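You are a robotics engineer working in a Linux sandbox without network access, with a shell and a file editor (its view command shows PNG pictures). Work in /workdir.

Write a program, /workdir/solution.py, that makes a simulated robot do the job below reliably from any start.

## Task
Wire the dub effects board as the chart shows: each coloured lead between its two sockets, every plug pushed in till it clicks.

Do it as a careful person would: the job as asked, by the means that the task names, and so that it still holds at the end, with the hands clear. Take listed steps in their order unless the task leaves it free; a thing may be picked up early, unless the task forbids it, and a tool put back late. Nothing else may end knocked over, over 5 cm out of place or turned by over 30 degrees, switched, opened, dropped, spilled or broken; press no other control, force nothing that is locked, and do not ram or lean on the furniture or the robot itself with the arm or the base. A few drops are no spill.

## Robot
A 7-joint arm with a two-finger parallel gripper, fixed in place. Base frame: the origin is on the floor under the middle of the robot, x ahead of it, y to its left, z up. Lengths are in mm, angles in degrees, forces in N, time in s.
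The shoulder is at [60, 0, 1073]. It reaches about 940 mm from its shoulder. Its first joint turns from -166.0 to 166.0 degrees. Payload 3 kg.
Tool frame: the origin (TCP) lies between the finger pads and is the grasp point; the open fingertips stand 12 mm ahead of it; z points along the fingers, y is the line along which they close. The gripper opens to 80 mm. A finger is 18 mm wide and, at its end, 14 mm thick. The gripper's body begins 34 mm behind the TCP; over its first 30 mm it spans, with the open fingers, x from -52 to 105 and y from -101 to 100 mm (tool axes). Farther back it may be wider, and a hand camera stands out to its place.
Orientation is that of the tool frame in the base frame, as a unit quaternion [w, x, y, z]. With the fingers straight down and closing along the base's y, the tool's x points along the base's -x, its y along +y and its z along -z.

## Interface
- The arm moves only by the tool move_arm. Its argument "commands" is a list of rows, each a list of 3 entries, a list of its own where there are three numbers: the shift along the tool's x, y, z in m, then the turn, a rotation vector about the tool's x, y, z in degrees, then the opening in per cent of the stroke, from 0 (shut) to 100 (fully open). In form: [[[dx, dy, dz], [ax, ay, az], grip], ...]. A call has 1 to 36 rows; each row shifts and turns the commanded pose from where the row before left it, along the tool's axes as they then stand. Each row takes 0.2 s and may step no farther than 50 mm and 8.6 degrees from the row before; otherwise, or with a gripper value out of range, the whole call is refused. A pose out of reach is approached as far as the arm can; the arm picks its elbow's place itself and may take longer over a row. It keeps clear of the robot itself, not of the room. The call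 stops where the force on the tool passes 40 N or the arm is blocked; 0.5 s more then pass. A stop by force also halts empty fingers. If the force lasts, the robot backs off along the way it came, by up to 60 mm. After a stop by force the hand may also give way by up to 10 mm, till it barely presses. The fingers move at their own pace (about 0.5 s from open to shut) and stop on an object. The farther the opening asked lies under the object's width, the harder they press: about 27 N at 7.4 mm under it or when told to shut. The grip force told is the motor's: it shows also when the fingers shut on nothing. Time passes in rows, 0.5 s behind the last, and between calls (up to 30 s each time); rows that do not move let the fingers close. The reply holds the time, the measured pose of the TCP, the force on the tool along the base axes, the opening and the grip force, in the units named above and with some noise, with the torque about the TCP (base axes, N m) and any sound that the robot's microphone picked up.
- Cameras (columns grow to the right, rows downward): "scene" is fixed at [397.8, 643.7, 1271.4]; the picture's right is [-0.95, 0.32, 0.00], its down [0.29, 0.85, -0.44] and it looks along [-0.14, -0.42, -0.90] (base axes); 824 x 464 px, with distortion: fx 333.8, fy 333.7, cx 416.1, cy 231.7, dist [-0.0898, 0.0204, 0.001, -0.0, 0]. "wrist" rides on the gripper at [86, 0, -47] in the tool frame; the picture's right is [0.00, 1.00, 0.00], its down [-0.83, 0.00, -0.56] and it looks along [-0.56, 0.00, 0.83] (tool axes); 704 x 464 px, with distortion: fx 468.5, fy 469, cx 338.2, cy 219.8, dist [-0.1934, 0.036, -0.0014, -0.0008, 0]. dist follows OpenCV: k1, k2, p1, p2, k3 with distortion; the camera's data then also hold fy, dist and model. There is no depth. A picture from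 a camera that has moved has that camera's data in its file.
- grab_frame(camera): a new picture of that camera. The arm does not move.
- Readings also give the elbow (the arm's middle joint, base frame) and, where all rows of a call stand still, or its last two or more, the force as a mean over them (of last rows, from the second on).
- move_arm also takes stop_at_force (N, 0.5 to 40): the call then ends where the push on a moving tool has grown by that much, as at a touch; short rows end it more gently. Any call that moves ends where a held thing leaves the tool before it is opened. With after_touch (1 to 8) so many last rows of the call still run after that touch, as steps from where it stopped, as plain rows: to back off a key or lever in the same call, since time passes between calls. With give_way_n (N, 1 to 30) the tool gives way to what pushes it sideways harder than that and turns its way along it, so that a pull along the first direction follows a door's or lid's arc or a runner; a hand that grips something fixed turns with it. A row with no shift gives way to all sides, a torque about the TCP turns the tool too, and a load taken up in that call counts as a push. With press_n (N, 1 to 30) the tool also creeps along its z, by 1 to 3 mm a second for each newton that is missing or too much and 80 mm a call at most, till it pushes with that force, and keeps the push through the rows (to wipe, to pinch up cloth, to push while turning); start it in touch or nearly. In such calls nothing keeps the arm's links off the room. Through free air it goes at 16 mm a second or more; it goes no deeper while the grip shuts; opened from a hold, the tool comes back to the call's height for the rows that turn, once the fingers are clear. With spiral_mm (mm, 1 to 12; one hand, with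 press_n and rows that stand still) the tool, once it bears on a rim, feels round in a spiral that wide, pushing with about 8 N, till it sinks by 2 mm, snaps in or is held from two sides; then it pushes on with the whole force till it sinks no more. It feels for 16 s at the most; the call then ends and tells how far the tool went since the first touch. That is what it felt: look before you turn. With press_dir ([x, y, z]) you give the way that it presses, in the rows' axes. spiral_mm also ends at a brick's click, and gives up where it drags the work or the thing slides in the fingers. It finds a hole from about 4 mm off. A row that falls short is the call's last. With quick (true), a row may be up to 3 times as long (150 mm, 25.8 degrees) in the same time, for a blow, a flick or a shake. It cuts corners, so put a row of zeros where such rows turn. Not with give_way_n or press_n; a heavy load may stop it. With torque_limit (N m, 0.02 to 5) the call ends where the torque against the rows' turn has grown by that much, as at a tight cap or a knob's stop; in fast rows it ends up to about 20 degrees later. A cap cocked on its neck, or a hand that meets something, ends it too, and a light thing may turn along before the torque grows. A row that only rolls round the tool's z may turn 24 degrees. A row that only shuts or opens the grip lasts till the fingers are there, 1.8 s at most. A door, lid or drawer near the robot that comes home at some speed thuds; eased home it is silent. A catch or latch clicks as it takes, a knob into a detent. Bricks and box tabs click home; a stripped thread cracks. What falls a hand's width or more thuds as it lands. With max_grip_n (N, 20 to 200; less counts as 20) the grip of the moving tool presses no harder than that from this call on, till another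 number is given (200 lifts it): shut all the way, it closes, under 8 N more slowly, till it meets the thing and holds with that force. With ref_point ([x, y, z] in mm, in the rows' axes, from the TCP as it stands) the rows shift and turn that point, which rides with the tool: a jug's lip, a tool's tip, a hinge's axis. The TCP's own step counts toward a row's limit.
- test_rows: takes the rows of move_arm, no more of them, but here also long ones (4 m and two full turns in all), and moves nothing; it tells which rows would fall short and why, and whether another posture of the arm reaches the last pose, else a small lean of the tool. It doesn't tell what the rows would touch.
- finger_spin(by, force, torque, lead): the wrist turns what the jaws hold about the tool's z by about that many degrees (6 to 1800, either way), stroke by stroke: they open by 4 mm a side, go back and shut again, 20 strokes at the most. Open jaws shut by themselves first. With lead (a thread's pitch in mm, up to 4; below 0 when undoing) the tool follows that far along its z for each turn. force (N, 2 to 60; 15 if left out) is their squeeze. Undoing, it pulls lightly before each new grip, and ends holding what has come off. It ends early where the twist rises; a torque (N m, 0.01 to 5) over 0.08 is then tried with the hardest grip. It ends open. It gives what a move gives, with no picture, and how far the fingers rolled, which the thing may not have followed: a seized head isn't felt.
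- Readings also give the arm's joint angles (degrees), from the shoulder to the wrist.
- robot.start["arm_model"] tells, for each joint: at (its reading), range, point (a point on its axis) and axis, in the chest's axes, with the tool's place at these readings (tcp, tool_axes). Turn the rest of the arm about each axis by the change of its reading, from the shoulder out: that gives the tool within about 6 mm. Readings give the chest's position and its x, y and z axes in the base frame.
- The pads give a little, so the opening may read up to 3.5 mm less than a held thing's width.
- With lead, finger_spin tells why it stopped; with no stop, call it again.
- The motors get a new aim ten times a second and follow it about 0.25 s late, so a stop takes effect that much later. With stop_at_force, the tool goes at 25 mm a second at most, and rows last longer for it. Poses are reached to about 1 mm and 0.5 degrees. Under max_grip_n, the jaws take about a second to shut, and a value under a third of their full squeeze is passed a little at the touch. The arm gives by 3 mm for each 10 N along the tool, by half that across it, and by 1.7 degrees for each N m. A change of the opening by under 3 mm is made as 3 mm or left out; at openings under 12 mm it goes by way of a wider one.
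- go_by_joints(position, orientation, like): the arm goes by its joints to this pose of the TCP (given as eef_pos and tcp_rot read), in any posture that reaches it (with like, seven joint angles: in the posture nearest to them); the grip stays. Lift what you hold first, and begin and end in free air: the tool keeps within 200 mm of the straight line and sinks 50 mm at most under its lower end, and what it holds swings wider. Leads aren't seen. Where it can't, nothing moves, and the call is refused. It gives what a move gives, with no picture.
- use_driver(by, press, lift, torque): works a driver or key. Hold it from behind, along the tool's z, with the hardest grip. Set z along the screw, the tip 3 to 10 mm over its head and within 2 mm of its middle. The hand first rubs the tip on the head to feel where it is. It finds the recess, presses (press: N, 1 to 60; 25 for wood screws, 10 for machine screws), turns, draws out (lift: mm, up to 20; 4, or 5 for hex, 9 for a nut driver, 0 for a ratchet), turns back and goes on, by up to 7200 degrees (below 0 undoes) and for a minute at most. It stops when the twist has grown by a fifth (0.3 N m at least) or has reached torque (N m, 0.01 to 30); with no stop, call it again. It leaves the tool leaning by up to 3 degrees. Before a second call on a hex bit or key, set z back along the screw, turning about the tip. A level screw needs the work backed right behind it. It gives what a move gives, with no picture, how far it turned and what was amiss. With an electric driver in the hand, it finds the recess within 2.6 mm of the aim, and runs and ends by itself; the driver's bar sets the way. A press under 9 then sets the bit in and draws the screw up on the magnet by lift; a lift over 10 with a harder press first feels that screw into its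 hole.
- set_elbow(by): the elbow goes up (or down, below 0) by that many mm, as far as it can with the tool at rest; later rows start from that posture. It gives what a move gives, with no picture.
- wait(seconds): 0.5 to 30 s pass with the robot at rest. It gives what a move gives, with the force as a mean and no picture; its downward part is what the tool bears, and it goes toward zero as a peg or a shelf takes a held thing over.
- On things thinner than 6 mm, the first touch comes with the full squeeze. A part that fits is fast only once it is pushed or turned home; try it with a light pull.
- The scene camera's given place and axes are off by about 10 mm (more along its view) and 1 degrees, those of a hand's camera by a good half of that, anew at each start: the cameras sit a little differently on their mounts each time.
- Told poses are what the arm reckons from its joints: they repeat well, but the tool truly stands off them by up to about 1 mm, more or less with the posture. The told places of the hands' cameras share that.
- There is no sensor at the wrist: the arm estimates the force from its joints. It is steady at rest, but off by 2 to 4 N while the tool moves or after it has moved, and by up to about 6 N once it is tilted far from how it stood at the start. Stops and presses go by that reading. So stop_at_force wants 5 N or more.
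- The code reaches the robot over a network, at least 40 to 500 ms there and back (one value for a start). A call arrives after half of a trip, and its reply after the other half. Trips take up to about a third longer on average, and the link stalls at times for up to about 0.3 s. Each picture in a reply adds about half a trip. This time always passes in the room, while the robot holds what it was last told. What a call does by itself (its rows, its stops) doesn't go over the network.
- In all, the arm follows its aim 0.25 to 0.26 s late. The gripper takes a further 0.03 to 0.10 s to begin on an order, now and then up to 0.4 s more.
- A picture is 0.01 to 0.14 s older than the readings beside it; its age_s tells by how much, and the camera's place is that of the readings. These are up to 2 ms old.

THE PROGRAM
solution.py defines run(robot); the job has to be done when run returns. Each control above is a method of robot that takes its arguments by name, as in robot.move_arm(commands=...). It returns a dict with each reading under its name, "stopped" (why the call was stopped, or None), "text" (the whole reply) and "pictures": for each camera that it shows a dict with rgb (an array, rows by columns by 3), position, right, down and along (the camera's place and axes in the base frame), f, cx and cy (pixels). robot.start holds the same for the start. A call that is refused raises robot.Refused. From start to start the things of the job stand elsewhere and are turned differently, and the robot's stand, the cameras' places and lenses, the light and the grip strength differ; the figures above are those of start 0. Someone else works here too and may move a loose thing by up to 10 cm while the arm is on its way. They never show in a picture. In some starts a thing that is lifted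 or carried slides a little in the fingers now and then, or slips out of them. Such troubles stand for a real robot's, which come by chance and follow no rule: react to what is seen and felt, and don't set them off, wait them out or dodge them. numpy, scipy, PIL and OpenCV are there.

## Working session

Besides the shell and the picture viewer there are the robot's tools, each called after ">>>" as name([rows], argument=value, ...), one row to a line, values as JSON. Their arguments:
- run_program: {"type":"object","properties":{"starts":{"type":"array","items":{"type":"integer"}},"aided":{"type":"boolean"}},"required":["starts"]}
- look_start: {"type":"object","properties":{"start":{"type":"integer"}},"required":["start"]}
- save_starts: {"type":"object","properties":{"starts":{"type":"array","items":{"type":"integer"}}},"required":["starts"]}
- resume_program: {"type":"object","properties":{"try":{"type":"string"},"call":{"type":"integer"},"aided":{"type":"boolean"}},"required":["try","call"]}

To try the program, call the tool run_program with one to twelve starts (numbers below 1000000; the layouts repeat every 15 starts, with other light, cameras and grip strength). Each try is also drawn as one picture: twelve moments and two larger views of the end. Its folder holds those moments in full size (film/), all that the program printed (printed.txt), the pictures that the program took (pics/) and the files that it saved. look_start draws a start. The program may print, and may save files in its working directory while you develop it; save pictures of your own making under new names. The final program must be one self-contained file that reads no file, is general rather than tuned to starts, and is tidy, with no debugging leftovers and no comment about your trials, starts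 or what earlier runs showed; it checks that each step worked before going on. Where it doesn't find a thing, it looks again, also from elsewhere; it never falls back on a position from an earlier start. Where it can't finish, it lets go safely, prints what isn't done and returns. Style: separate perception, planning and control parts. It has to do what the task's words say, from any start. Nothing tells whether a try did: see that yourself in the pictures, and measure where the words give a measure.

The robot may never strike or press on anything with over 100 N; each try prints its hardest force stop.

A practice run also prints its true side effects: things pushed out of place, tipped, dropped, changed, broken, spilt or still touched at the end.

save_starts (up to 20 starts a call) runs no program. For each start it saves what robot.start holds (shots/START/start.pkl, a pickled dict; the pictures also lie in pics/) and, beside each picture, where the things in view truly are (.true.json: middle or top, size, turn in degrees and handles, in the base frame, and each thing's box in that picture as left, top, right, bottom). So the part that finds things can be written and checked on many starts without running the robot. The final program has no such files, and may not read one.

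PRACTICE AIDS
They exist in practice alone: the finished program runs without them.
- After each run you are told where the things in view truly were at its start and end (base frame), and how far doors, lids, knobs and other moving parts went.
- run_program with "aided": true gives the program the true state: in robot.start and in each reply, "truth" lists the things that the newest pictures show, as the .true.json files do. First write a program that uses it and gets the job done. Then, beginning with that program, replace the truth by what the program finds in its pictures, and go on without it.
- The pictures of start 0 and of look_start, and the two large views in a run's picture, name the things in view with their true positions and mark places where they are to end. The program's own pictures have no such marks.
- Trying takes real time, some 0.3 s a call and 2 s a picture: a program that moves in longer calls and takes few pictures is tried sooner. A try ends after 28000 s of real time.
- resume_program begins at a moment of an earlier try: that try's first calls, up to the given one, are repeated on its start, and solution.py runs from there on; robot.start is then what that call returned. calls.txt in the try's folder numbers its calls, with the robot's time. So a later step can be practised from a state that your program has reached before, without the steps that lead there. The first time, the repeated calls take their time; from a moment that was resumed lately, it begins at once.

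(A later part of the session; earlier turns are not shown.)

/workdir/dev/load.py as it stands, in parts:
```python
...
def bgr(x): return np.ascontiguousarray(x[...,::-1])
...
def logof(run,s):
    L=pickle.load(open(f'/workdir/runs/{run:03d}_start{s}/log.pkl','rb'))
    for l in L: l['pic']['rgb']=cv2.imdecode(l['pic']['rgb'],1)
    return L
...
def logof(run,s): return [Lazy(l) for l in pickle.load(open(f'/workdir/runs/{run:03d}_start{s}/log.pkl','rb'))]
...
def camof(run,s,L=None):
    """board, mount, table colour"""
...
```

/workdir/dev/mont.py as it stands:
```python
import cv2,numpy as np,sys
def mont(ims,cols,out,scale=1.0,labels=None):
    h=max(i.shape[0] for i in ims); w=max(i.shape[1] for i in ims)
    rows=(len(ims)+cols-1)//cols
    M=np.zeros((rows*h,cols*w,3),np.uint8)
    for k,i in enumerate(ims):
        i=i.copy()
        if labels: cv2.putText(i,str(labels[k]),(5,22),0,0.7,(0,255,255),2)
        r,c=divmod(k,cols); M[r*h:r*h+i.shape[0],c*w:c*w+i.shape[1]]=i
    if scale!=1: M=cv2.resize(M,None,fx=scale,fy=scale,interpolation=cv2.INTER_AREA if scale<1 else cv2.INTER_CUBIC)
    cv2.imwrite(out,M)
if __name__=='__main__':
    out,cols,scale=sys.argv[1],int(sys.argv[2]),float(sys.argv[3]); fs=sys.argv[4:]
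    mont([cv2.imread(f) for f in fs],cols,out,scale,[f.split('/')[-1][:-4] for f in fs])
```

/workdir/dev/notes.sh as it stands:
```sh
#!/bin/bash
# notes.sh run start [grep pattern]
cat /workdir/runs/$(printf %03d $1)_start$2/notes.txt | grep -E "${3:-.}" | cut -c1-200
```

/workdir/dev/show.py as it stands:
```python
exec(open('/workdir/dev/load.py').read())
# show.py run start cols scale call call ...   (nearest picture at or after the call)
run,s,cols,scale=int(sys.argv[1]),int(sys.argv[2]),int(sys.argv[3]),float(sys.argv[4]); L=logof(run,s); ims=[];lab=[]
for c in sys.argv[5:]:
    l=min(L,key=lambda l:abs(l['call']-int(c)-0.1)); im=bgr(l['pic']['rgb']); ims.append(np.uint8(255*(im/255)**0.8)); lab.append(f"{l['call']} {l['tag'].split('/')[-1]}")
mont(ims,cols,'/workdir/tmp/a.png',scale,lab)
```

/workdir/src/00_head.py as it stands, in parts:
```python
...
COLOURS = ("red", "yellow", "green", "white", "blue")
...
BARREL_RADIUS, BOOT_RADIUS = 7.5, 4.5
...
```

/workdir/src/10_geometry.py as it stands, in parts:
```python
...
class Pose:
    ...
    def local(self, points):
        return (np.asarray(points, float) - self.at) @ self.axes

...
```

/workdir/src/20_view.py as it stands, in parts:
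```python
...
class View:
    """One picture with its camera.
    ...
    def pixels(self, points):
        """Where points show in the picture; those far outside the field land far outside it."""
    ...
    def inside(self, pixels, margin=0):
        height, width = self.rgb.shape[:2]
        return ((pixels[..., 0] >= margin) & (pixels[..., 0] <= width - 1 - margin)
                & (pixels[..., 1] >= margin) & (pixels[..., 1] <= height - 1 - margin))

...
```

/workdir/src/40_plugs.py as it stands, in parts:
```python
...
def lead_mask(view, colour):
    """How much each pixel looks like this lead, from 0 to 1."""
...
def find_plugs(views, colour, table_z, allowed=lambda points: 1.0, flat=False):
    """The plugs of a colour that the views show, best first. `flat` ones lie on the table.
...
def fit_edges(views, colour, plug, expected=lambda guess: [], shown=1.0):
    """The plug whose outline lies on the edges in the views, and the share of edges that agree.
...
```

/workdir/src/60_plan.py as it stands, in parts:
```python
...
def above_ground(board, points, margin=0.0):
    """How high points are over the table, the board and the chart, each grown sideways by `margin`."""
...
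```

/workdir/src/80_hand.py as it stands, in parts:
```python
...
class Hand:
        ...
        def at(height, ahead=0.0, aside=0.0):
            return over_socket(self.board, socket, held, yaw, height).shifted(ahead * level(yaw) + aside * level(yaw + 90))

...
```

```bash
cd /workdir && for s in 2 3 4 5 6 7 8 9; do echo "== $s"; grep -E "pick " runs/015_start$s/moves.txt | grep -B2 -A1 -E "passed its|stopped in" | cut -c1-190; done | head -190
```

```text
== 2
[236] pick_up/pick move_arm 3 t478 aim[-365.5  -90.9   10. ] at[-397.8 -103.8   -4.1] F[-0.1  0.1 -0.1] gap28.2 q(87,31,0,128,0,22,112)  
[237] pick_up/pick move_arm 10 t481 aim[-397.9 -103.4   -2.8] at[-397.5 -103.3  -28. ] F[0.8 0.4 0.7] gap28.2 q(95,35,-6,127,11,19,104)  
[238] pick_up/pick move_arm 13 t482 aim[-397.9 -103.4  -27.8] at[-393.7 -102.5  -28. ] F[-0.6  0.4  2. ] gap28.2 q(95,35,-6,127,11,19,104)  stopped in row 4: the force on the tool 
[248] pick_up/pick move_arm 4 t511 aim[-364.5  -90.7    6.9] at[-409.7 -107.8   -3.5] F[-0.7 -0.3  0.7] gap28.2 q(97,32,-8,127,11,22,106)  
== 3
[74] pick_up/pick move_arm 2 t125 aim[-310.6  -77.3    7.5] at[-302.7  -68.    -3.5] F[-0.9  0.1 -0.8] gap27.8 q(57,30,16,133,-24,20,91)  
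[75] pick_up/pick move_arm 10 t127 aim[-302.9  -68.1   -2.8] at[-303.5  -68.2  -27.2] F[1.2 1.6 2.4] gap27.8 q(59,33,14,132,-25,18,93)  
[76] pick_up/pick move_arm 5 t130 aim[-302.9  -68.1  -27.8] at[-310.5  -75.9  -27.1] F[-0.   1.3 -0.2] gap27.8 q(60,33,13,132,-25,17,94)  stopped in row 5: the force on the tool 
[77] pick_up/pick move_arm 1 t130 aim[-310.5  -75.9  -27.1] at[-310.4  -75.4  -27.1] F[-0.3  1.3  2.9] gap13.8 q(60,33,13,132,-25,17,94)  
--
[443] pick_up/pick move_arm 1 t759 aim[344.9 -58.6   7.5] at[346.1 -59.2  -2.6] F[-0.1  0.1 -0.6] gap28.1 q(-8,36,11,118,-15,27,-2)  
[444] pick_up/pick move_arm 10 t762 aim[345.3 -59.2  -2.8] at[345.9 -59.3 -27.3] F[0.7 0.  3. ] gap28.1 q(-8,40,10,116,-16,25,-1)  
[445] pick_up/pick move_arm 1 t763 aim[345.3 -59.2 -27.8] at[346.  -59.2 -27.2] F[-0.   1.4  0. ] gap13.8 q(-8,40,10,116,-16,25,-1)  stopped in row 1: the force on the tool 
[446] pick_up/pick move_arm 1 t763 aim[346.  -59.2 -27.2] at[345.7 -59.2 -26.1] F[ 0.2  1.3 -0.4] gap13.8 q(-8,40,10,116,-16,25,-1)  
== 4
[78] pick_up/pick move_arm 3 t140 aim[-299.8   15.6  -21.4] at[-299.6   15.2   17.9] F[ 1.3  0.3 -1.1] gap13.6 q(63,45,16,97,-17,40,-183)  
[98] pick_up/pick move_arm 1 t188 aim[-281.1   91.9    7. ] at[-282.7   90.4   -2.1] F[-1.  -0.4  0.3] gap28.5 q(70,56,4,79,-4,46,-174)  
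[99] pick_up/pick move_arm 10 t190 aim[-282.7   91.2   -2.8] at[-282.9   91.   -22.8] F[0.6 0.6 0.7] gap28.5 q(70,58,4,78,-5,44,-174)  stopped in row 9: the force on the tool 
[110] pick_up/pick move_arm 2 t224 aim[-282.2   91.3    6.5] at[-272.8   70.1   -2.2] F[-0.6  0.1 -0.1] gap28.2 q(70,51,4,87,-4,42,-174)  
[111] pick_up/pick move_arm 10 t227 aim[-272.7   69.6   -2.8] at[-272.5   70.5  -27. ] F[-0.3 -1.1  0.1] gap28.2 q(70,55,4,85,-5,40,-174)  
[112] pick_up/pick move_arm 9 t228 aim[-272.7   69.6  -27.8] at[-272.5   71.   -27. ] F[-0.7  0.1  0.7] gap28.2 q(70,55,4,85,-5,40,-174)  stopped in row 3: the force on the tool 
[122] pick_up/pick move_arm 2 t260 aim[-283.8   90.8    7.1] at[-278.5   80.4   -2.6] F[-1.3  0.3  0.3] gap28.2 q(69,54,5,83,-5,44,-174)  
[123] pick_up/pick move_arm 10 t263 aim[-277.7   80.4   -2.8] at[-278.7   81.2  -23.3] F[-0.4 -0.8  1.4] gap28.2 q(69,56,5,82,-6,42,-174)  stopped in row 10: the force on the tool
[133] pick_up/pick move_arm 3 t296 aim[-282.2   90.2    6.7] at[-267.9   58.9   -2.4] F[-2.   0.1 -0.8] gap27.6 q(69,50,6,91,-6,40,-173)  
[134] pick_up/pick move_arm 10 t299 aim[-267.6   58.9   -2.8] at[-268.1   59.2  -27.1] F[-0.9  0.4  1.7] gap27.6 q(69,53,6,89,-7,38,-173)  
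[135] pick_up/pick move_arm 14 t301 aim[-267.6   58.9  -27.8] at[-269.3   62.3  -27.1] F[ 0.7 -4.2  2.2] gap27.6 q(69,53,6,88,-7,39,-173)  stopped in row 4: the force on the tool 
[146] pick_up/pick move_arm 1 t336 aim[-282.2   91.8    6.2] at[-287.7  102.7   -2.5] F[-1.5  0.8 -0.8] gap28.2 q(68,58,7,74,-8,48,-173)  
[147] pick_up/pick move_arm 10 t338 aim[-288.   102.3   -2.8] at[-288.4  102.8  -22.9] F[-1.4 -1.3  1.2] gap27.9 q(69,61,6,73,-6,47,-174)  stopped in row 10: the force on the tool
[157] pick_up/pick move_arm 2 t370 aim[-283.5   91.2    7.5] at[-292.5  112.6   -3.4] F[ 0.8  0.1 -0.7] gap27.6 q(70,60,5,70,-6,50,-174)  
[158] pick_up/pick move_arm 10 t372 aim[-292.9  113.1   -2.8] at[-292.8  112.7  -22.4] F[-0.2  0.1 -1. ] gap27.6 q(70,63,5,68,-6,49,-174)  stopped in row 8: the force on the tool 
[169] pick_up/pick move_arm 1 t402 aim[276.7   8.1   5.6] at[276.4   6.1  -2.4] F[-0.1  0.  -0.4] gap28.2 q(46,40,-22,114,27,31,-44)  
== 5
== 6
[28] pick_up/pick move_arm 3 t43 aim[-222.6  -10.1    6.7] at[-227.8   26.8   -3.3] F[-0.5 -0.6 -0.8] gap21.9 q(57,29,8,132,-11,19,23)  
[29] pick_up/pick move_arm 10 t46 aim[-227.4   26.2   -2.8] at[-227.9   26.6  -27.3] F[0.5 0.2 0.8] gap21.9 q(58,33,6,131,-12,16,24)  
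[30] pick_up/pick move_arm 13 t49 aim[-227.4   26.2  -27.8] at[-224.9   -3.   -27.2] F[ 0.4 -1.3  1.9] gap21.9 q(60,30,6,137,-13,13,26)  stopped in row 13: the force on the tool
[40] pick_up/pick move_arm 2 t74 aim[-223.7   -9.8    6.3] at[-226.2   14.8   -2.7] F[ 1.3  0.1 -1. ] gap21.8 q(58,28,8,135,-12,18,24)  
--
[91] pick_up/pick move_arm 3 t167 aim[-325.1  -32.7  -27.8] at[-325.   -33.3   12.4] F[-0.4 -0.1 -0.3] gap13.9 q(60,27,16,134,-20,21,98)  
[112] pick_up/pick move_arm 1 t208 aim[-260.9 -135.     7.3] at[-260.6 -133.4   -3.5] F[0.9 0.1 0.1] gap27.9 q(73,18,4,156,-10,6,55)  
[113] pick_up/pick move_arm 10 t211 aim[-260.7 -134.6   -2.8] at[-260.5 -134.4  -27.5] F[-0.1 -0.4  2.5] gap27.9 q(76,24,2,154,-11,2,56)  stopped in row 10: the force on the tool
[114] pick_up/pick move_arm 1 t212 aim[-260.5 -134.4  -27.5] at[-260.4 -134.5  -27.5] F[ 0.1 -0.2  1.5] gap13.6 q(76,24,2,154,-11,2,56)  
--
[155] pick_up/pick move_arm 1 t279 aim[254.   73.7   7.5] at[254.8  74.3  -2.6] F[-0.3  0.3 -0.6] gap28.2 q(30,39,-13,114,17,29,-71)  
[156] pick_up/pick move_arm 10 t282 aim[254.4  73.5  -2.8] at[254.7  74.2 -27.4] F[-0.4  0.4  2.4] gap28.1 q(29,42,-12,113,18,27,-72)  
[157] pick_up/pick move_arm 1 t283 aim[254.4  73.5 -27.8] at[253.8  73.9 -27.1] F[-0.3  0.6  0.5] gap20.2 q(29,42,-12,113,18,27,-71)  stopped in row 1: the force on the tool 
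[158] pick_up/pick move_arm 1 t283 aim[253.8  73.9 -27.1] at[253.9  73.7 -26.3] F[-0.6 -0.5 -0.4] gap13.6 q(29,42,-12,113,18,27,-71)  
--
[550] pick_up/pick move_arm 1 t936 aim[-296.2    1.6    7.9] at[-295.9    1.3   -2.9] F[ 0.4 -0.3  3. ] gap27.9 q(73,29,2,131,-1,20,66)  
[551] pick_up/pick move_arm 10 t938 aim[-296.1    1.1   -2.8] at[-295.9    1.5  -27.4] F[ 1.9 -0.2  4.1] gap27.9 q(73,33,1,130,-1,17,66)  
[552] pick_up/pick move_arm 1 t939 aim[-296.1    1.1  -27.8] at[-295.6    1.   -27.1] F[-0.1  1.1 -0.4] gap19.6 q(73,33,1,130,-1,17,66)  stopped in row 1: the force on the tool 
[553] pick_up/pick move_arm 1 t940 aim[-295.6    1.   -27.1] at[-295.6    1.3  -25.9] F[ 0.1  0.4 -1.4] gap13.8 q(73,33,1,130,-1,17,66)  
== 7
[308] pick_up/pick move_arm 1 t506 aim[-406.1  -27.1   10.1] at[-407.5  -27.1   -3.3] F[-0.6 -1.1  0.6] gap28.1 q(79,47,5,97,-6,37,53)  
[309] pick_up/pick move_arm 10 t508 aim[-407.3  -27.2   -2.8] at[-408.1  -26.8  -27.4] F[-0.2  0.6  2.3] gap28.1 q(79,50,5,95,-7,36,54)  
[310] pick_up/pick move_arm 1 t509 aim[-407.3  -27.2  -27.8] at[-406.6  -27.1  -27.4] F[-0.1 -0.4 -0.5] gap13.5 q(79,50,5,95,-7,35,54)  stopped in row 1: the force on the tool 
[311] pick_up/pick move_arm 1 t510 aim[-406.6  -27.1  -27.4] at[-406.6  -27.1  -26.4] F[ 0.6 -0.4 -0.9] gap13.5 q(79,50,5,96,-7,35,54)  
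== 8
[79] pick_up/pick move_arm 3 t153 aim[-284.5   90.1  -27.8] at[-284.4   89.8   11.4] F[ 1.6 -2.4  1.8] gap13.8 q(47,46,17,97,-19,40,-180)  
[120] pick_up/pick move_arm 1 t232 aim[254.3  43.6   7.8] at[254.3  43.5  -1.9] F[ 1.8 -1.6  2.9] gap21.6 q(34,52,-22,91,26,43,-68)  
[121] pick_up/pick move_arm 10 t234 aim[254.6  43.5  -2.8] at[254.7  43.7 -23. ] F[ 1.2 -1.2  3.4] gap21.6 q(34,54,-21,90,27,41,-68)  stopped in row 10: the force on the tool
[132] pick_up/pick move_arm 2 t263 aim[253.6  42.8   7.2] at[264.1  22.7  -2.6] F[ 1.1 -2.5  3.3] gap22.1 q(13,47,0,96,0,37,-54)  
--
[230] pick_up/pick move_arm 3 t456 aim[-378.     3.6    6.6] at[-346.6  -16.7   -2.1] F[-0.  -3.1  3.1] gap33.3 q(40,42,30,114,-38,34,-170)  
[231] pick_up/pick move_arm 10 t459 aim[-346.7  -16.5   -2.8] at[-346.3  -16.4  -27.4] F[ 2.  -2.7  2.6] gap33.3 q(41,46,28,112,-40,32,-168)  
[232] pick_up/pick move_arm 14 t461 aim[-346.7  -16.5  -27.8] at[-360.2   -8.1  -27.8] F[ 1.8 -3.9  4.2] gap33.5 q(42,47,29,109,-40,34,-168)  stopped in row 8: the force on the tool 
[244] pick_up/pick move_arm 2 t501 aim[-377.2    2.2    6.2] at[-357.3  -10.4   -2.7] F[ 1.4 -0.6  2.6] gap33.3 q(71,38,0,114,0,29,-194)  
== 9
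[120] pick_up/pick move_arm 2 t236 aim[-245.3  -66.4    6.7] at[-248.  -91.   -3.] F[-0.1  0.   1.1] gap31.7 q(77,25,7,140,-12,15,80)  
[121] pick_up/pick move_arm 10 t238 aim[-248.2  -90.8   -2.8] at[-248.1  -91.2  -27.3] F[ 0.8 -0.4  3.9] gap31.7 q(78,29,6,139,-13,12,81)  
[122] pick_up/pick move_arm 10 t240 aim[-248.2  -90.8  -27.8] at[-247.7  -86.1  -27.3] F[ 0.8 -0.6  0.1] gap31.7 q(78,30,6,138,-13,13,80)  stopped in row 5: the force on the tool 
[132] pick_up/pick move_arm 3 t268 aim[-245.   -65.3    6.4] at[-249.7 -101.8   -2.4] F[0.1 0.2 1.3] gap37.0 q(78,25,7,142,-12,14,80)  
--
[136] pick_up/pick move_arm 3 t277 aim[-245.6  -65.7  -27.8] at[-245.   -66.3   12.6] F[0.2 0.5 0.4] gap13.7 q(74,24,9,138,-11,18,76)  
[164] pick_up/pick move_arm 1 t347 aim[-278.6  -52.3    6.7] at[-279.4  -53.8   -2.7] F[0.1 0.1 1.8] gap27.5 q(85,29,1,131,-2,20,1)  
[165] pick_up/pick move_arm 10 t351 aim[-278.9  -53.8   -2.8] at[-279.4  -53.4  -27.2] F[ 0.6 -0.3  1.2] gap27.7 q(85,33,1,130,-2,17,2)  stopped in row 10: the force on the tool
[166] pick_up/pick move_arm 1 t352 aim[-279.4  -53.4  -27.2] at[-279.4  -53.4  -27. ] F[ 0.2 -0.8  1.7] gap13.7 q(84,33,1,130,-2,18,1)  
--
[414] pick_up/pick move_arm 5 t913 aim[-357.6  -23.4    7.2] at[-350.8  -81.8   -2.2] F[0.4 1.3 1.5] gap27.9 q(94,32,0,125,0,23,41)  
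[415] pick_up/pick move_arm 10 t916 aim[-350.5  -82.3   -2.8] at[-350.2  -81.9  -27.3] F[ 0.3 -1.   2.2] gap27.9 q(94,36,0,124,0,21,41)  
[416] pick_up/pick move_arm 21 t918 aim[-350.5  -82.3  -27.8] at[-352.5  -64.1  -27.1] F[ 0.5 -0.4  1.6] gap27.9 q(92,37,0,121,0,22,40)  stopped in row 9: the force on the tool 
[426] pick_up/pick move_arm 1 t944 aim[-460.4   30.2    6.4] at[-460.9   28.4   -1.9] F[0.  0.4 1.3] gap27.7 q(93,52,0,86,0,42,49)  
--
[589] pick_up/pick move_arm 1 t1279 aim[-290.7   14.9    6.8] at[-290.1   14.4   -3.1] F[0.7 0.3 2.2] gap28.1 q(80,36,2,118,-3,26,80)  
[590] pick_up/pick move_arm 10 t1282 aim[-290.    14.7   -2.8] at[-290.    14.7  -27.4] F[ 0.6 -0.6  3.5] gap28.1 q(80,39,2,117,-3,24,80)  
[591] pick_up/pick move_arm 1 t1283 aim[-290.    14.7  -27.8] at[-289.9   14.3  -26.9] F[-0.1 -1.   1.8] gap16.8 q(80,39,2,117,-3,24,80)  stopped in row 1: the force on the tool 
[592] pick_up/pick move_arm 1 t1285 aim[-289.9   14.3  -26.9] at[-290.    14.5  -26.4] F[ 1.3 -1.   0.4] gap13.4 q(80,39,2,117,-3,24,80)  
--
[643] pick_up/pick move_arm 5 t1380 aim[-372.9  -26.3    6.8] at[-357.1  -84.    -2.4] F[-0.6  0.4  2.8] gap28.6 q(90,33,4,124,-5,23,36)  
[644] pick_up/pick move_arm 10 t1383 aim[-356.8  -84.5   -2.8] at[-357.5  -84.1  -27.1] F[ 0.4 -0.4  1.8] gap28.6 q(91,36,3,123,-6,21,37)  
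[645] pick_up/pick move_arm 22 t1385 aim[-356.8  -84.5  -27.8] at[-358.2  -79.2  -27. ] F[ 0.6 -0.3 -0.8] gap28.6 q(90,37,3,122,-6,22,36)  stopped in row 5: the force on the tool 
[655] pick_up/pick move_arm 5 t1412 aim[-374.5  -26.1    6.7] at[-354.7  -96.6   -2.7] F[0.4 1.2 2.1] gap28.6 q(90,32,4,126,-6,22,38)  
[656] pick_up/pick move_arm 10 t1415 aim[-354.3  -96.    -2.8] at[-355.1  -96.2  -27.1] F[ 0.8 -2.1  3.6] gap28.6 q(90,35,4,125,-6,20,39)  
[657] pick_up/pick move_arm 25 t1417 aim[-354.3  -96.   -27.8] at[-355.6  -94.8  -27. ] F[-0.1 -0.3  0.1] gap28.6 q(90,36,4,124,-6,20,39)  stopped in row 4: the force on the tool 
[667] pick_up/pick move_arm 3 t1443 aim[-374.1  -25.7    6.5] at[-384.2    7.8   -2.3] F[0.3 0.1 1.1] gap28.6 q(86,42,4,105,-5,33,31)  
[668] pick_up/pick move_arm 10 t1446 aim[-384.2    8.    -2.8] at[-384.9    7.7  -22.2] F[-0.1 -0.5  4. ] gap28.6 q(86,45,3,104,-5,31,32)  stopped in row 9: the force on the tool 
[678] pick_up/pick move_arm 3 t1473 aim[-354.1  -20.8    6.6] at[-359.8   15.1   -2.8] F[-1.1 -1.1  0. ] gap28.1 q(84,41,3,108,-4,31,39)  
[679] pick_up/pick move_arm 10 t1476 aim[-360.    15.    -2.8] at[-360.7   15.5  -22. ] F[1.1 0.1 3.4] gap28.1 q(85,43,2,107,-3,30,38)  stopped in row 8: the force on the tool 
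```

```bash
cd /workdir && dev/notes.sh 15 4 | sed -n 1,75p
```

```text
[11] find_board [404.6720304385814, 432.3992454092076, 769.4395156252771] -44.80562364517107 [4.44003061243921, -1.3476379603171083, 7.91677143913949, -0.010951674227208337, -0.0043468341081645805, -0
[19] find_leads red(-213,-20,-33) yellow(346,-4,-33) green(-411,35,-33) white(-369,-61,-33) blue(277,1,-33)
[23] look_round red (-213,-20,-33) ['(-253,-24,-33)h-97d-0s0.99', '(-214,-28,-34)h-98d4s0.99'] T:(-254,-23,-32)t90 (-215,-28,-32)t90
[25] plug_again (-253,-23,-33)h-96d-0s1.00 T:(-254,-23,-32)t90 (-215,-28,-32)t90
[27] plug_again (-253,-23,-33)h-96d1s0.96 T:(-254,-23,-32)t90 (-215,-28,-32)t90
[31] pick open28 slide0 cost0.0 yaw-96 dz0.7 t49 at(-252,-10,12) F(0,0,-2) gap13.6 q(57,40,18,109,-21,34,50)
[34] held_plug sw88 reach51.3 grip(0.0,4.7) tip[51.3 -0.2  6.4] sc1.24 n2 T:sw90 reach52.5 grip(0.0,3.7) tip[52.5 -0.2  3.9]
[38] swing_upright t67 at(-204,-36,58) F(-1,0,-1) gap13.9 q(45,37,34,110,-44,59,-29)
[41] held_plug sw4 reach52.7 grip(-5.4,6.1) tip[-1.9 -0.  58.6] sc1.11 n2 T:sw4 reach52.0 grip(-5.5,6.1) tip[-1.9 -0.2 58. ]
[44] lay_out t81 at(-118,0,140) F(-1,1,0) gap13.9 q(23,23,42,120,-22,44,-57)
[48] held_plug sw4 reach52.8 grip(-5.9,6.1) tip[-2.   0.1 58.8] sc1.33 n2 T:sw4 reach52.1 grip(-5.8,6.1) tip[-2.2  0.5 58.1]
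[53] feed_pin SAMPLER OUT yaw0 t94 at(-112,1,50) F(-1,1,1) gap13.9 q(26,34,35,121,-28,32,-56)
[60]    ! move_arm  snap t100 at(-113,1,28) F(-1,0,13) gap13.9 q(28,37,33,120,-30,30,-55)
[61] push_home SAMPLER OUT True t100 at(-113,1,28) F(0,3,4) gap13.9 q(28,36,32,120,-30,30,-54)
[66] height_in_socket SAMPLER OUT 0.5
[70] look_round red (-290,0,345) ['(-312,20,-27)h162d15s1.00'] T:(-118,0,10)t0 (-312,19,-25)t73
[72] plug_again (-311,19,-27)h160d15s1.00 T:(-118,0,10)t0 (-312,19,-25)t73
[74] plug_again (-312,20,-26)h160d18s1.00 T:(-118,0,10)t0 (-312,19,-25)t73
[78] pick open37 slide0 cost4.6 yaw136 dz-0.6 t140 at(-300,15,18) F(1,-1,-1) gap13.6 q(63,45,16,97,-17,40,-183)
[81] held_plug sw77 reach61.8 grip(0.9,2.0) tip[61.   1.2 16.4] sc1.26 n2 T:sw79 reach61.9 grip(0.5,3.1) tip[61.3  0.1 14.9]
[81] SETBACK stand_upright the plug sits badly in the fingers t142 at(-300,16,43) F(-1,0,0) gap13.6 q(62,43,17,98,-17,42,-183)
[86] put_down t154 at(-240,-30,35) F(0,0,-1) gap44.6 q(59,34,16,115,-17,33,-184)
[88] recover t163 at(-241,-30,210) F(-1,0,-2) gap44.6 q(72,15,3,114,-1,52,-195)
[93] look_round red (-240,-30,-28) ['(-289,102,-30)h115d10s1.00'] T:(-118,0,10)t0 (-289,103,-30)t81
[95] plug_again (-288,104,-31)h115d10s1.00 T:(-118,0,10)t0 (-289,103,-30)t81
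[97] plug_again (-288,103,-31)h115d10s0.94 T:(-118,0,10)t0 (-289,103,-30)t81
[99]    ! move_arm stopped in row 9: the force on the tool changed by as much as was aske  t190 at(-283,91,-23) F(1,0,1) gap28.5 q(70,58,4,78,-5,44,-174)
[99] SETBACK pick_up/pick something is in the fingers' way t190 at(-283,91,-23) F(1,0,1) gap28.5 q(70,58,4,78,-5,44,-174)
[100] recover t200 at(-283,90,210) F(-1,0,-1) gap28.5 q(68,37,7,78,-4,65,-174)
[105] look_round red (-286,96,-29) ['(-289,103,-30)h115d11s0.99'] T:(-118,0,10)t0 (-289,103,-30)t81
[107] plug_again (-288,103,-30)h115d11s1.00 T:(-118,0,10)t0 (-289,103,-30)t81
[109] plug_again (-288,103,-31)h115d10s0.95 T:(-118,0,10)t0 (-289,103,-30)t81
[112]    ! move_arm stopped in row 3: the force on the tool changed by as much as was aske  t228 at(-272,71,-27) F(0,1,1) gap28.2 q(70,55,4,85,-5,40,-174)
[112] SETBACK pick_up/pick something is in the fingers' way t228 at(-272,71,-27) F(0,1,1) gap28.2 q(70,55,4,85,-5,40,-174)
[113] recover t239 at(-273,70,209) F(0,-1,-2) gap28.2 q(69,32,6,86,-3,62,-175)
[117] look_round red (-286,97,-29) ['(-288,103,-31)h115d9s1.00'] T:(-118,0,10)t0 (-289,103,-30)t81
[119] plug_again (-288,103,-31)h115d9s1.00 T:(-118,0,10)t0 (-289,103,-30)t81
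[121] plug_again (-288,103,-31)h115d9s0.95 T:(-118,0,10)t0 (-289,103,-30)t81
[123]    ! move_arm stopped in row 10: the force on the tool changed by as much as was ask  t263 at(-279,81,-23) F(-1,0,1) gap28.2 q(69,56,5,82,-6,42,-174)
[123] SETBACK pick_up/pick something is in the fingers' way t263 at(-279,81,-23) F(-1,0,1) gap28.2 q(69,56,5,82,-6,42,-174)
[124] recover t273 at(-279,80,209) F(-1,0,-1) gap28.2 q(67,35,8,82,-5,63,-174)
[128] look_round red (-285,97,-30) ['(-288,103,-31)h115d10s1.00'] T:(-118,0,10)t0 (-289,103,-30)t81
[130] plug_again (-288,103,-31)h115d9s1.00 T:(-118,0,10)t0 (-289,103,-30)t81
[132] plug_again (-288,103,-31)h115d9s0.97 T:(-118,0,10)t0 (-289,103,-30)t81
[135]    ! move_arm stopped in row 4: the force on the tool changed by as much as was aske  t301 at(-269,62,-27) F(-2,-4,2) gap27.6 q(69,53,6,88,-7,39,-173)
[135] SETBACK pick_up/pick something is in the fingers' way t301 at(-269,62,-27) F(-2,-4,2) gap27.6 q(69,53,6,88,-7,39,-173)
[136] recover t311 at(-269,63,209) F(-1,0,-1) gap27.6 q(65,31,10,89,-6,61,-174)
[141] look_round red (-285,97,-30) ['(-288,103,-31)h115d10s0.98'] T:(-118,0,10)t0 (-289,103,-30)t81
[143] plug_again (-288,103,-31)h115d10s1.00 T:(-118,0,10)t0 (-289,103,-30)t81
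[145] plug_again (-288,103,-31)h115d10s0.95 T:(-118,0,10)t0 (-289,103,-30)t81
[147]    ! move_arm stopped in row 10: the force on the tool changed by as much as was ask  t338 at(-288,103,-23) F(-2,0,1) gap27.9 q(69,61,6,73,-6,47,-174)
[147] SETBACK pick_up/pick something is in the fingers' way t338 at(-288,103,-23) F(-2,0,1) gap27.9 q(69,61,6,73,-6,47,-174)
[148] recover t348 at(-289,101,210) F(1,2,-1) gap28.2 q(68,40,8,74,-5,67,-174)
[152] look_round red (-285,97,-30) ['(-288,103,-31)h115d9s1.00'] T:(-118,0,10)t0 (-289,103,-30)t81
[154] plug_again (-288,103,-31)h115d9s1.00 T:(-118,0,10)t0 (-289,103,-30)t81
[156] plug_again (-288,103,-31)h115d9s0.95 T:(-118,0,10)t0 (-289,103,-30)t81
[158]    ! move_arm stopped in row 8: the force on the tool changed by as much as was aske  t372 at(-293,113,-22) F(0,0,-1) gap27.6 q(70,63,5,68,-6,49,-174)
[158] SETBACK pick_up/pick something is in the fingers' way t372 at(-293,113,-22) F(0,0,-1) gap27.6 q(70,63,5,68,-6,49,-174)
[159] recover t382 at(-292,114,209) F(0,-1,-2) gap27.6 q(68,43,8,68,-6,69,-174)
[159] wire red ======== t382 at(-292,114,209) F(0,-1,-2) gap27.6 q(68,43,8,68,-6,69,-174)
[164] look_round blue (277,1,-33) ['(277,-6,-32)h-86d1s0.99', '(238,-9,-32)h-86d2s0.99'] T:(237,-10,-32)t90 (277,-7,-32)t90
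[166] plug_again (277,-7,-32)h-85d1s1.00 T:(237,-10,-32)t90 (277,-7,-32)t90
[168] plug_again (277,-7,-32)h-85d-0s0.96 T:(237,-10,-32)t90 (277,-7,-32)t90
[172] pick open28 slide0 cost0.0 yaw-85 dz0.5 t408 at(277,7,12) F(-1,0,-2) gap13.6 q(48,38,-23,114,27,32,-44)
[175] held_plug sw91 reach51.6 grip(-0.0,4.9) tip[51.6 -0.3  4.1] sc1.02 n2 T:sw90 reach51.4 grip(0.0,4.6) tip[51.4 -0.2  4.6]
[177] held_plug sw90 reach52.3 grip(0.0,4.7) tip[52.3 -0.3  4.8] sc1.10 n3 T:sw90 reach52.7 grip(0.0,4.2) tip[52.7  0.1  4.2]
[181] swing_upright t429 at(204,-34,59) F(-1,0,0) gap13.9 q(64,32,-40,122,51,53,34)
[184] held_plug sw6 reach50.9 grip(-5.0,6.2) tip[ 0.6  0.  56.9] sc1.20 n2 T:sw6 reach50.0 grip(-3.6,6.1) tip[ 1.8 -0.4 55.8]
[187] lay_out t442 at(118,1,140) F(1,0,-1) gap13.9 q(85,20,-46,125,22,42,69)
[191] held_plug sw7 reach50.9 grip(-5.0,6.3) tip[ 1.4 -0.2 56.9] sc1.31 n2 T:sw6 reach50.0 grip(-3.3,6.1) tip[ 2.3  0.8 55.8]
[196]    ! move_arm stopped in row 7: the force on the tool changed by as much as was aske  t456 at(112,0,54) F(-1,-1,-1) gap13.9 q(83,32,-40,126,25,31,70)
[197] feed_pin ECHO IN yaw-180 t456 at(113,0,51) F(1,1,0) gap13.9 q(82,33,-39,126,26,30,70)
[204]    ! move_arm  snap t462 at(113,0,28) F(-1,-3,9) gap13.9 q(80,35,-36,125,28,28,69)
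[205] push_home ECHO IN True t463 at(113,-1,28) F(3,0,1) gap13.9 q(80,35,-36,126,28,28,69)
[210] height_in_socket ECHO IN 1.5
```

```bash
cd /workdir && python3 dev/show.py 15 4 3 0.7 93 95 97 109 121 132 && echo ok
```

```text
ok
```

View /workdir/tmp/a.png

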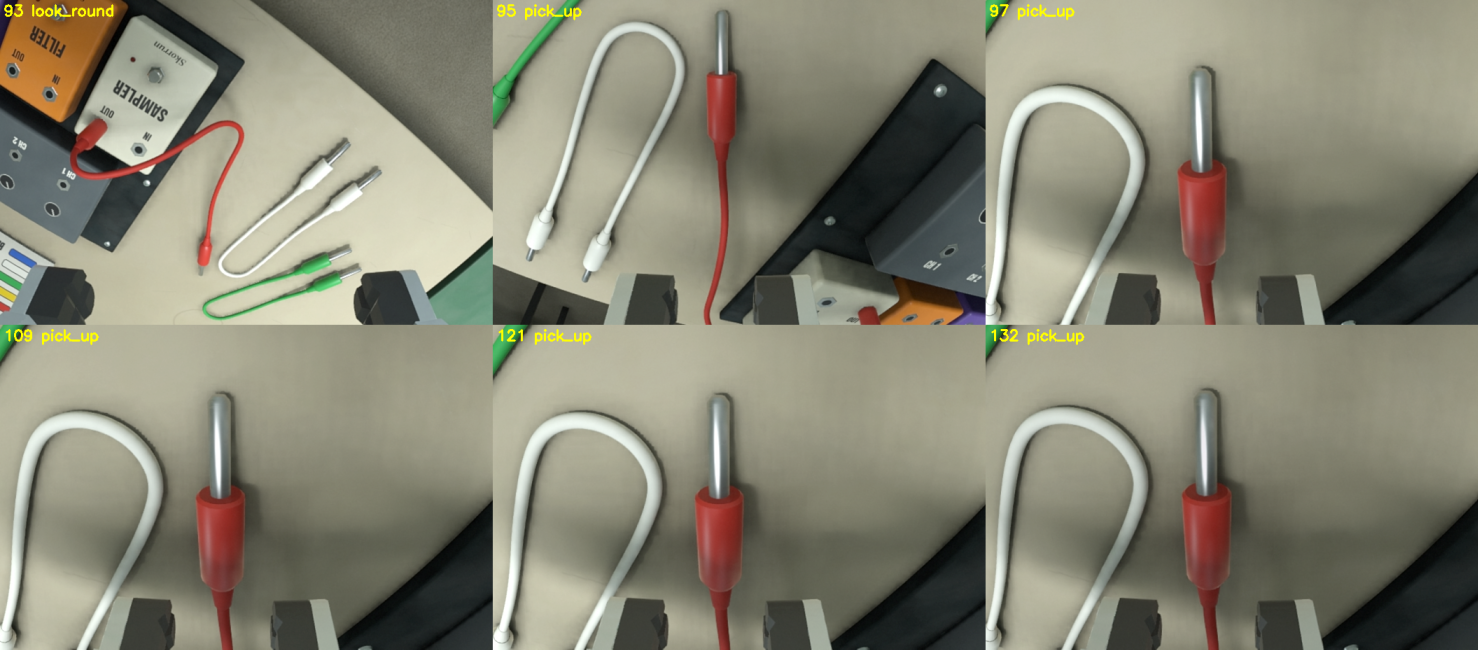

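```bash
cd /workdir && cat > tmp/t40.py <<'E'
exec(open('/workdir/dev/load.py').read())
ims=[];lab=[]
for run,s,c in eval(sys.argv[1]):
    L=logof(run,s); b,m,tc=camof(run,s,L); l=min(L,key=lambda l:abs(l['call']-c-0.1)); v=View(l['pic'],m,tc)
    ims.append(bgr(v.rgb)); lab.append(f"{s}:{l['call']} {tc}")
    M=np.max([lead_mask(v,k) for k in COLOURS],0); ims.append(np.uint8(np.dstack([M,M,lead_mask(v,'white')*0.5+0.5*M*0])*255)); lab.append('')
mont(ims,4,'tmp/a.png',0.55,lab)
E
python3 tmp/t40.py "[(15,4,93),(15,4,95),(15,9,290),(15,9,304),(15,9,409),(15,9,411),(15,8,115),(15,8,117)]"
```

```text
(no output)
```

View /workdir/tmp/a.png

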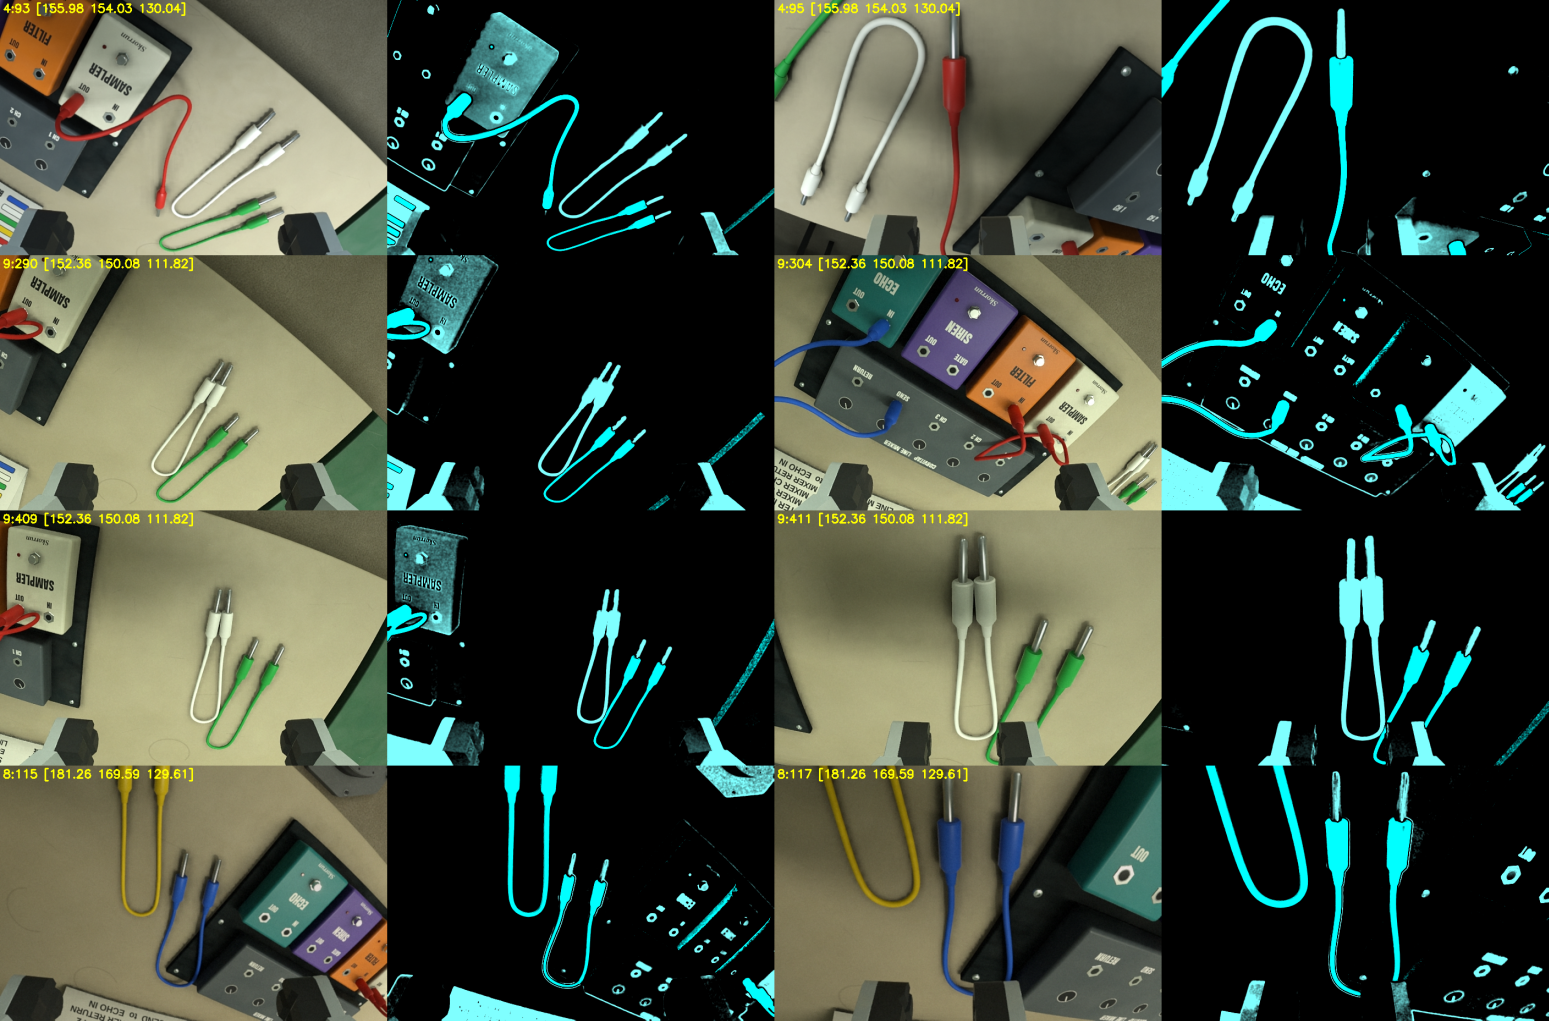

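```bash
cd /workdir && cat > tmp/t41.py <<'E'
exec(open('/workdir/dev/load.py').read())
import time
def pairs(run,s):
    L=logof(run,s); b,m,tc=camof(run,s,L); idx=[k for k,l in enumerate(L) if l['tag'].endswith('look_round')]
    for i,j in zip(idx[::2],idx[1::2]):
        yield b,L[j],[View(L[k]['pic'],m,tc) for k in (i,j)],L[i]
def evaluate(run,s,cols=None):
    out=[]
    for b,l,V,l0 in pairs(run,s):
        T={(t['name'],tuple(np.round(t['centre']))):t for t in (l['truth'] or [])+(l0['truth'] or []) if t['name'].endswith('plug')}.values()
        stand=[t for t in T if t['tilt']<5 and abs(t['centre'][2]-781)<6]
        taken=np.array([t['centre'] for t in stand]).reshape(-1,3)
        def possible(points):
            apart = np.linalg.norm(points[..., None, :2] - taken[:, :2], axis=-1).min(axis=-1, initial=np.inf)
            return (above_ground(b, points) > BARREL_RADIUS - 3) & (apart > 11)
        for c in cols or COLOURS:
            if sum(t['name']==c+' plug' for t in stand)==2: continue
            tr=[np.array(t['centre']) for t in T if t['name']==c+' plug' and t not in stand]
            t0=time.time(); F=[p for p in find_plugs(V,c,b.table_z,possible) if possible(p.middle)]; dt=time.time()-t0
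            hit=set()
            for p in F:
                q,ag=fit_edges(V,c,p); d=[np.linalg.norm(p.at(39)-x) for x in tr]; k=int(np.argmin(d)) if d else -1; dd=d[k] if d else 99
                if dd<7: hit.add(k)
                out.append(('T' if dd<7 else 'F',run,s,l['call'],c,p.score,ag,dd,b.local(p.at(39)),np.degrees(np.arcsin(-p.axis[2])),dt))
            for k,x in enumerate(tr):
                if k not in hit and all(v.inside(v.pixels(x),45) and v.pixels(x)[1]<370 for v in V): out.append(('M',run,s,l['call'],c,0,0,0,b.local(x),0,dt))
    return out
if __name__=='__main__':
    from multiprocessing import Pool
    cv2.setNumThreads(1)
    with Pool(2) as P: R=sum(P.starmap(evaluate,eval(sys.argv[1])),[])
    pickle.dump(R,open('tmp/det.pkl','wb'))
    T=[r for r in R if r[0]=='T']; print(len(T),'true; score pct',np.percentile([r[5] for r in T],[0,1,2,5,10,50]),'agree',np.percentile([r[6] for r in T],[0,1,2,5,10,50]),'time',np.mean([r[10] for r in R]))
    for r in R:
        if r[0]!='T' or r[5]<0.75 or r[6]<0.4: print(*r[:5],f"sc{r[5]:.2f} ag{r[6]:.2f} d{r[7]:.0f}",np.round(r[8]),f"dip{r[9]:.0f}")
E
time OMP_NUM_THREADS=1 python3 tmp/t41.py "[(15,9),(15,4),(15,6),(14,2),(14,3),(15,8)]" > tmp/det0.txt; wc -l tmp/det0.txt; head -1 tmp/det0.txt; grep -c ^F tmp/det0.txt; grep -E "^(T|M)" tmp/det0.txt | head -70
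```

```text
108 tmp/det0.txt
361 true; score pct [0.52 0.66 0.81 0.83 0.86 0.98] agree [0.23 0.5  0.6  0.64 0.7  0.78] time 0.29127756806163047
75
T 15 9 115 green sc0.64 ag0.52 d4 [-459.   15.  -30.] dip-24
T 15 9 127 green sc0.74 ag0.61 d2 [-461.   17.  -32.] dip-20
T 15 9 159 green sc0.64 ag0.47 d7 [-420.   13.  -26.] dip-67
M 15 9 159 white sc0.00 ag0.00 d0 [-370.  -40.  -33.] dip0
M 15 9 159 white sc0.00 ag0.00 d0 [-356.  -36.  -33.] dip0
M 15 9 205 white sc0.00 ag0.00 d0 [-370.  -40.  -33.] dip0
M 15 9 205 white sc0.00 ag0.00 d0 [-355.  -36.  -33.] dip0
M 15 9 246 white sc0.00 ag0.00 d0 [-370.  -40.  -33.] dip0
M 15 9 246 white sc0.00 ag0.00 d0 [-355.  -36.  -33.] dip0
M 15 9 290 white sc0.00 ag0.00 d0 [-370.  -40.  -33.] dip0
M 15 9 290 white sc0.00 ag0.00 d0 [-355.  -36.  -33.] dip0
M 15 9 295 white sc0.00 ag0.00 d0 [-370.  -40.  -33.] dip0
M 15 9 295 white sc0.00 ag0.00 d0 [-355.  -36.  -33.] dip0
M 15 9 321 white sc0.00 ag0.00 d0 [-370.  -40.  -33.] dip0
M 15 9 321 white sc0.00 ag0.00 d0 [-355.  -36.  -33.] dip0
M 15 9 335 white sc0.00 ag0.00 d0 [-370.  -40.  -33.] dip0
M 15 9 335 white sc0.00 ag0.00 d0 [-355.  -36.  -33.] dip0
M 15 9 343 white sc0.00 ag0.00 d0 [-370.  -40.  -33.] dip0
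M 15 9 343 white sc0.00 ag0.00 d0 [-355.  -36.  -33.] dip0
M 15 9 347 white sc0.00 ag0.00 d0 [-355.  -36.  -33.] dip0
M 15 9 354 white sc0.00 ag0.00 d0 [-370.  -40.  -33.] dip0
M 15 9 354 white sc0.00 ag0.00 d0 [-355.  -36.  -33.] dip0
T 15 9 364 green sc0.67 ag0.53 d6 [-459.   11.  -30.] dip-40
M 15 9 364 white sc0.00 ag0.00 d0 [-370.  -40.  -33.] dip0
M 15 9 364 white sc0.00 ag0.00 d0 [-355.  -36.  -33.] dip0
M 15 9 378 white sc0.00 ag0.00 d0 [-370.  -40.  -33.] dip0
M 15 9 378 white sc0.00 ag0.00 d0 [-355.  -36.  -33.] dip0
M 15 9 405 white sc0.00 ag0.00 d0 [-370.  -40.  -33.] dip0
M 15 9 405 white sc0.00 ag0.00 d0 [-355.  -36.  -33.] dip0
T 15 9 409 white sc0.52 ag0.23 d3 [-368.  -42.  -33.] dip49
M 15 9 638 white sc0.00 ag0.00 d0 [-353.  -36.  -33.] dip0
T 15 8 23 green sc0.66 ag0.70 d3 [-491.   58.  -31.] dip-9
real	1m10.257s
user	2m11.060s
sys	0m0.592s
```

```bash
cd /workdir && grep -E "^F" tmp/det0.txt | sort -k6 -r | head -40
```

```text
F 14 2 460 white sc0.85 ag0.64 d8 [-374.  -72.  -25.] dip-8
F 15 8 115 yellow sc0.85 ag0.47 d8 [381. -41. -31.] dip-8
F 15 6 35 green sc0.85 ag0.44 d8 [-455.   50.  -30.] dip-13
F 14 2 317 white sc0.82 ag0.53 d14 [-369.  -48.  -26.] dip-37
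F 15 9 673 white sc0.76 ag0.62 d29 [-363.  -48.   -6.] dip15
F 15 9 662 white sc0.76 ag0.60 d30 [-359.  -47.   -7.] dip16
F 14 3 590 yellow sc0.75 ag0.51 d48 [261. -34.  15.] dip-33
F 14 3 557 yellow sc0.73 ag0.50 d47 [256. -35.  15.] dip-32
F 15 9 304 white sc0.70 ag0.56 d223 [-142.    4.   18.] dip56
F 15 9 638 white sc0.69 ag0.60 d16 [-356.  -20.  -31.] dip4
F 15 9 638 white sc0.68 ag0.59 d29 [-362.  -49.   -7.] dip14
F 15 9 561 white sc0.67 ag0.67 d28 [-356.  -40.   -6.] dip12
F 15 9 584 white sc0.67 ag0.66 d27 [-356.  -40.   -7.] dip12
F 15 9 467 white sc0.67 ag0.61 d27 [-355.  -43.   -8.] dip13
F 14 2 295 white sc0.66 ag0.46 d32 [-350.  -53.  -32.] dip2
F 14 2 270 white sc0.66 ag0.42 d31 [-351.  -55.  -29.] dip-4
F 14 2 248 white sc0.66 ag0.41 d32 [-348.  -52.  -33.] dip5
F 14 2 535 white sc0.65 ag0.43 d33 [-350.  -53.  -33.] dip8
F 14 2 557 white sc0.65 ag0.43 d32 [-352.  -55.  -29.] dip-6
F 14 2 618 white sc0.65 ag0.43 d32 [-351.  -55.  -28.] dip-1
F 14 2 225 white sc0.65 ag0.36 d33 [-347.  -53.  -31.] dip17
F 15 4 105 green sc0.64 ag0.43 d15 [-408.   40.  -32.] dip-14
F 14 2 70 white sc0.64 ag0.41 d32 [-349.  -58.  -30.] dip4
F 15 9 335 white sc0.63 ag0.39 d144 [-414.  -83.   97.] dip71
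F 15 9 684 white sc0.62 ag0.48 d9 [-370.  -43.  -24.] dip75
F 14 2 546 white sc0.62 ag0.40 d34 [-349.  -56.  -30.] dip-2
F 15 9 392 white sc0.61 ag0.56 d10 [-353.  -39.  -24.] dip47
F 15 9 514 white sc0.61 ag0.40 d978 [615. 104. -35.] dip7
F 14 2 237 white sc0.61 ag0.36 d32 [-348.  -60.  -21.] dip21
F 15 9 115 white sc0.61 ag0.35 d225 [-110.    9.    2.] dip26
F 15 4 141 green sc0.61 ag0.34 d16 [-408.   40.  -26.] dip-54
F 14 2 568 white sc0.61 ag0.30 d34 [-348.  -58.  -27.] dip-9
F 15 9 364 white sc0.60 ag0.53 d33 [-353.  -54.   -5.] dip10
F 15 6 82 white sc0.60 ag0.44 d285 [-223.  196.   -7.] dip-18
F 14 2 629 white sc0.60 ag0.37 d35 [-348.  -57.  -28.] dip-19
F 15 9 354 white sc0.60 ag0.18 d208 [-208.  -65.  112.] dip-73
F 15 9 347 white sc0.59 ag0.47 d28 [-360.  -31.   -7.] dip-43
F 15 9 354 white sc0.59 ag0.40 d218 [-147.   27.  -21.] dip31
F 14 2 225 white sc0.59 ag0.37 d215 [-171.    5.    5.] dip22
F 15 4 164 white sc0.59 ag0.35 d598 [240. 105.  80.] dip-36
```

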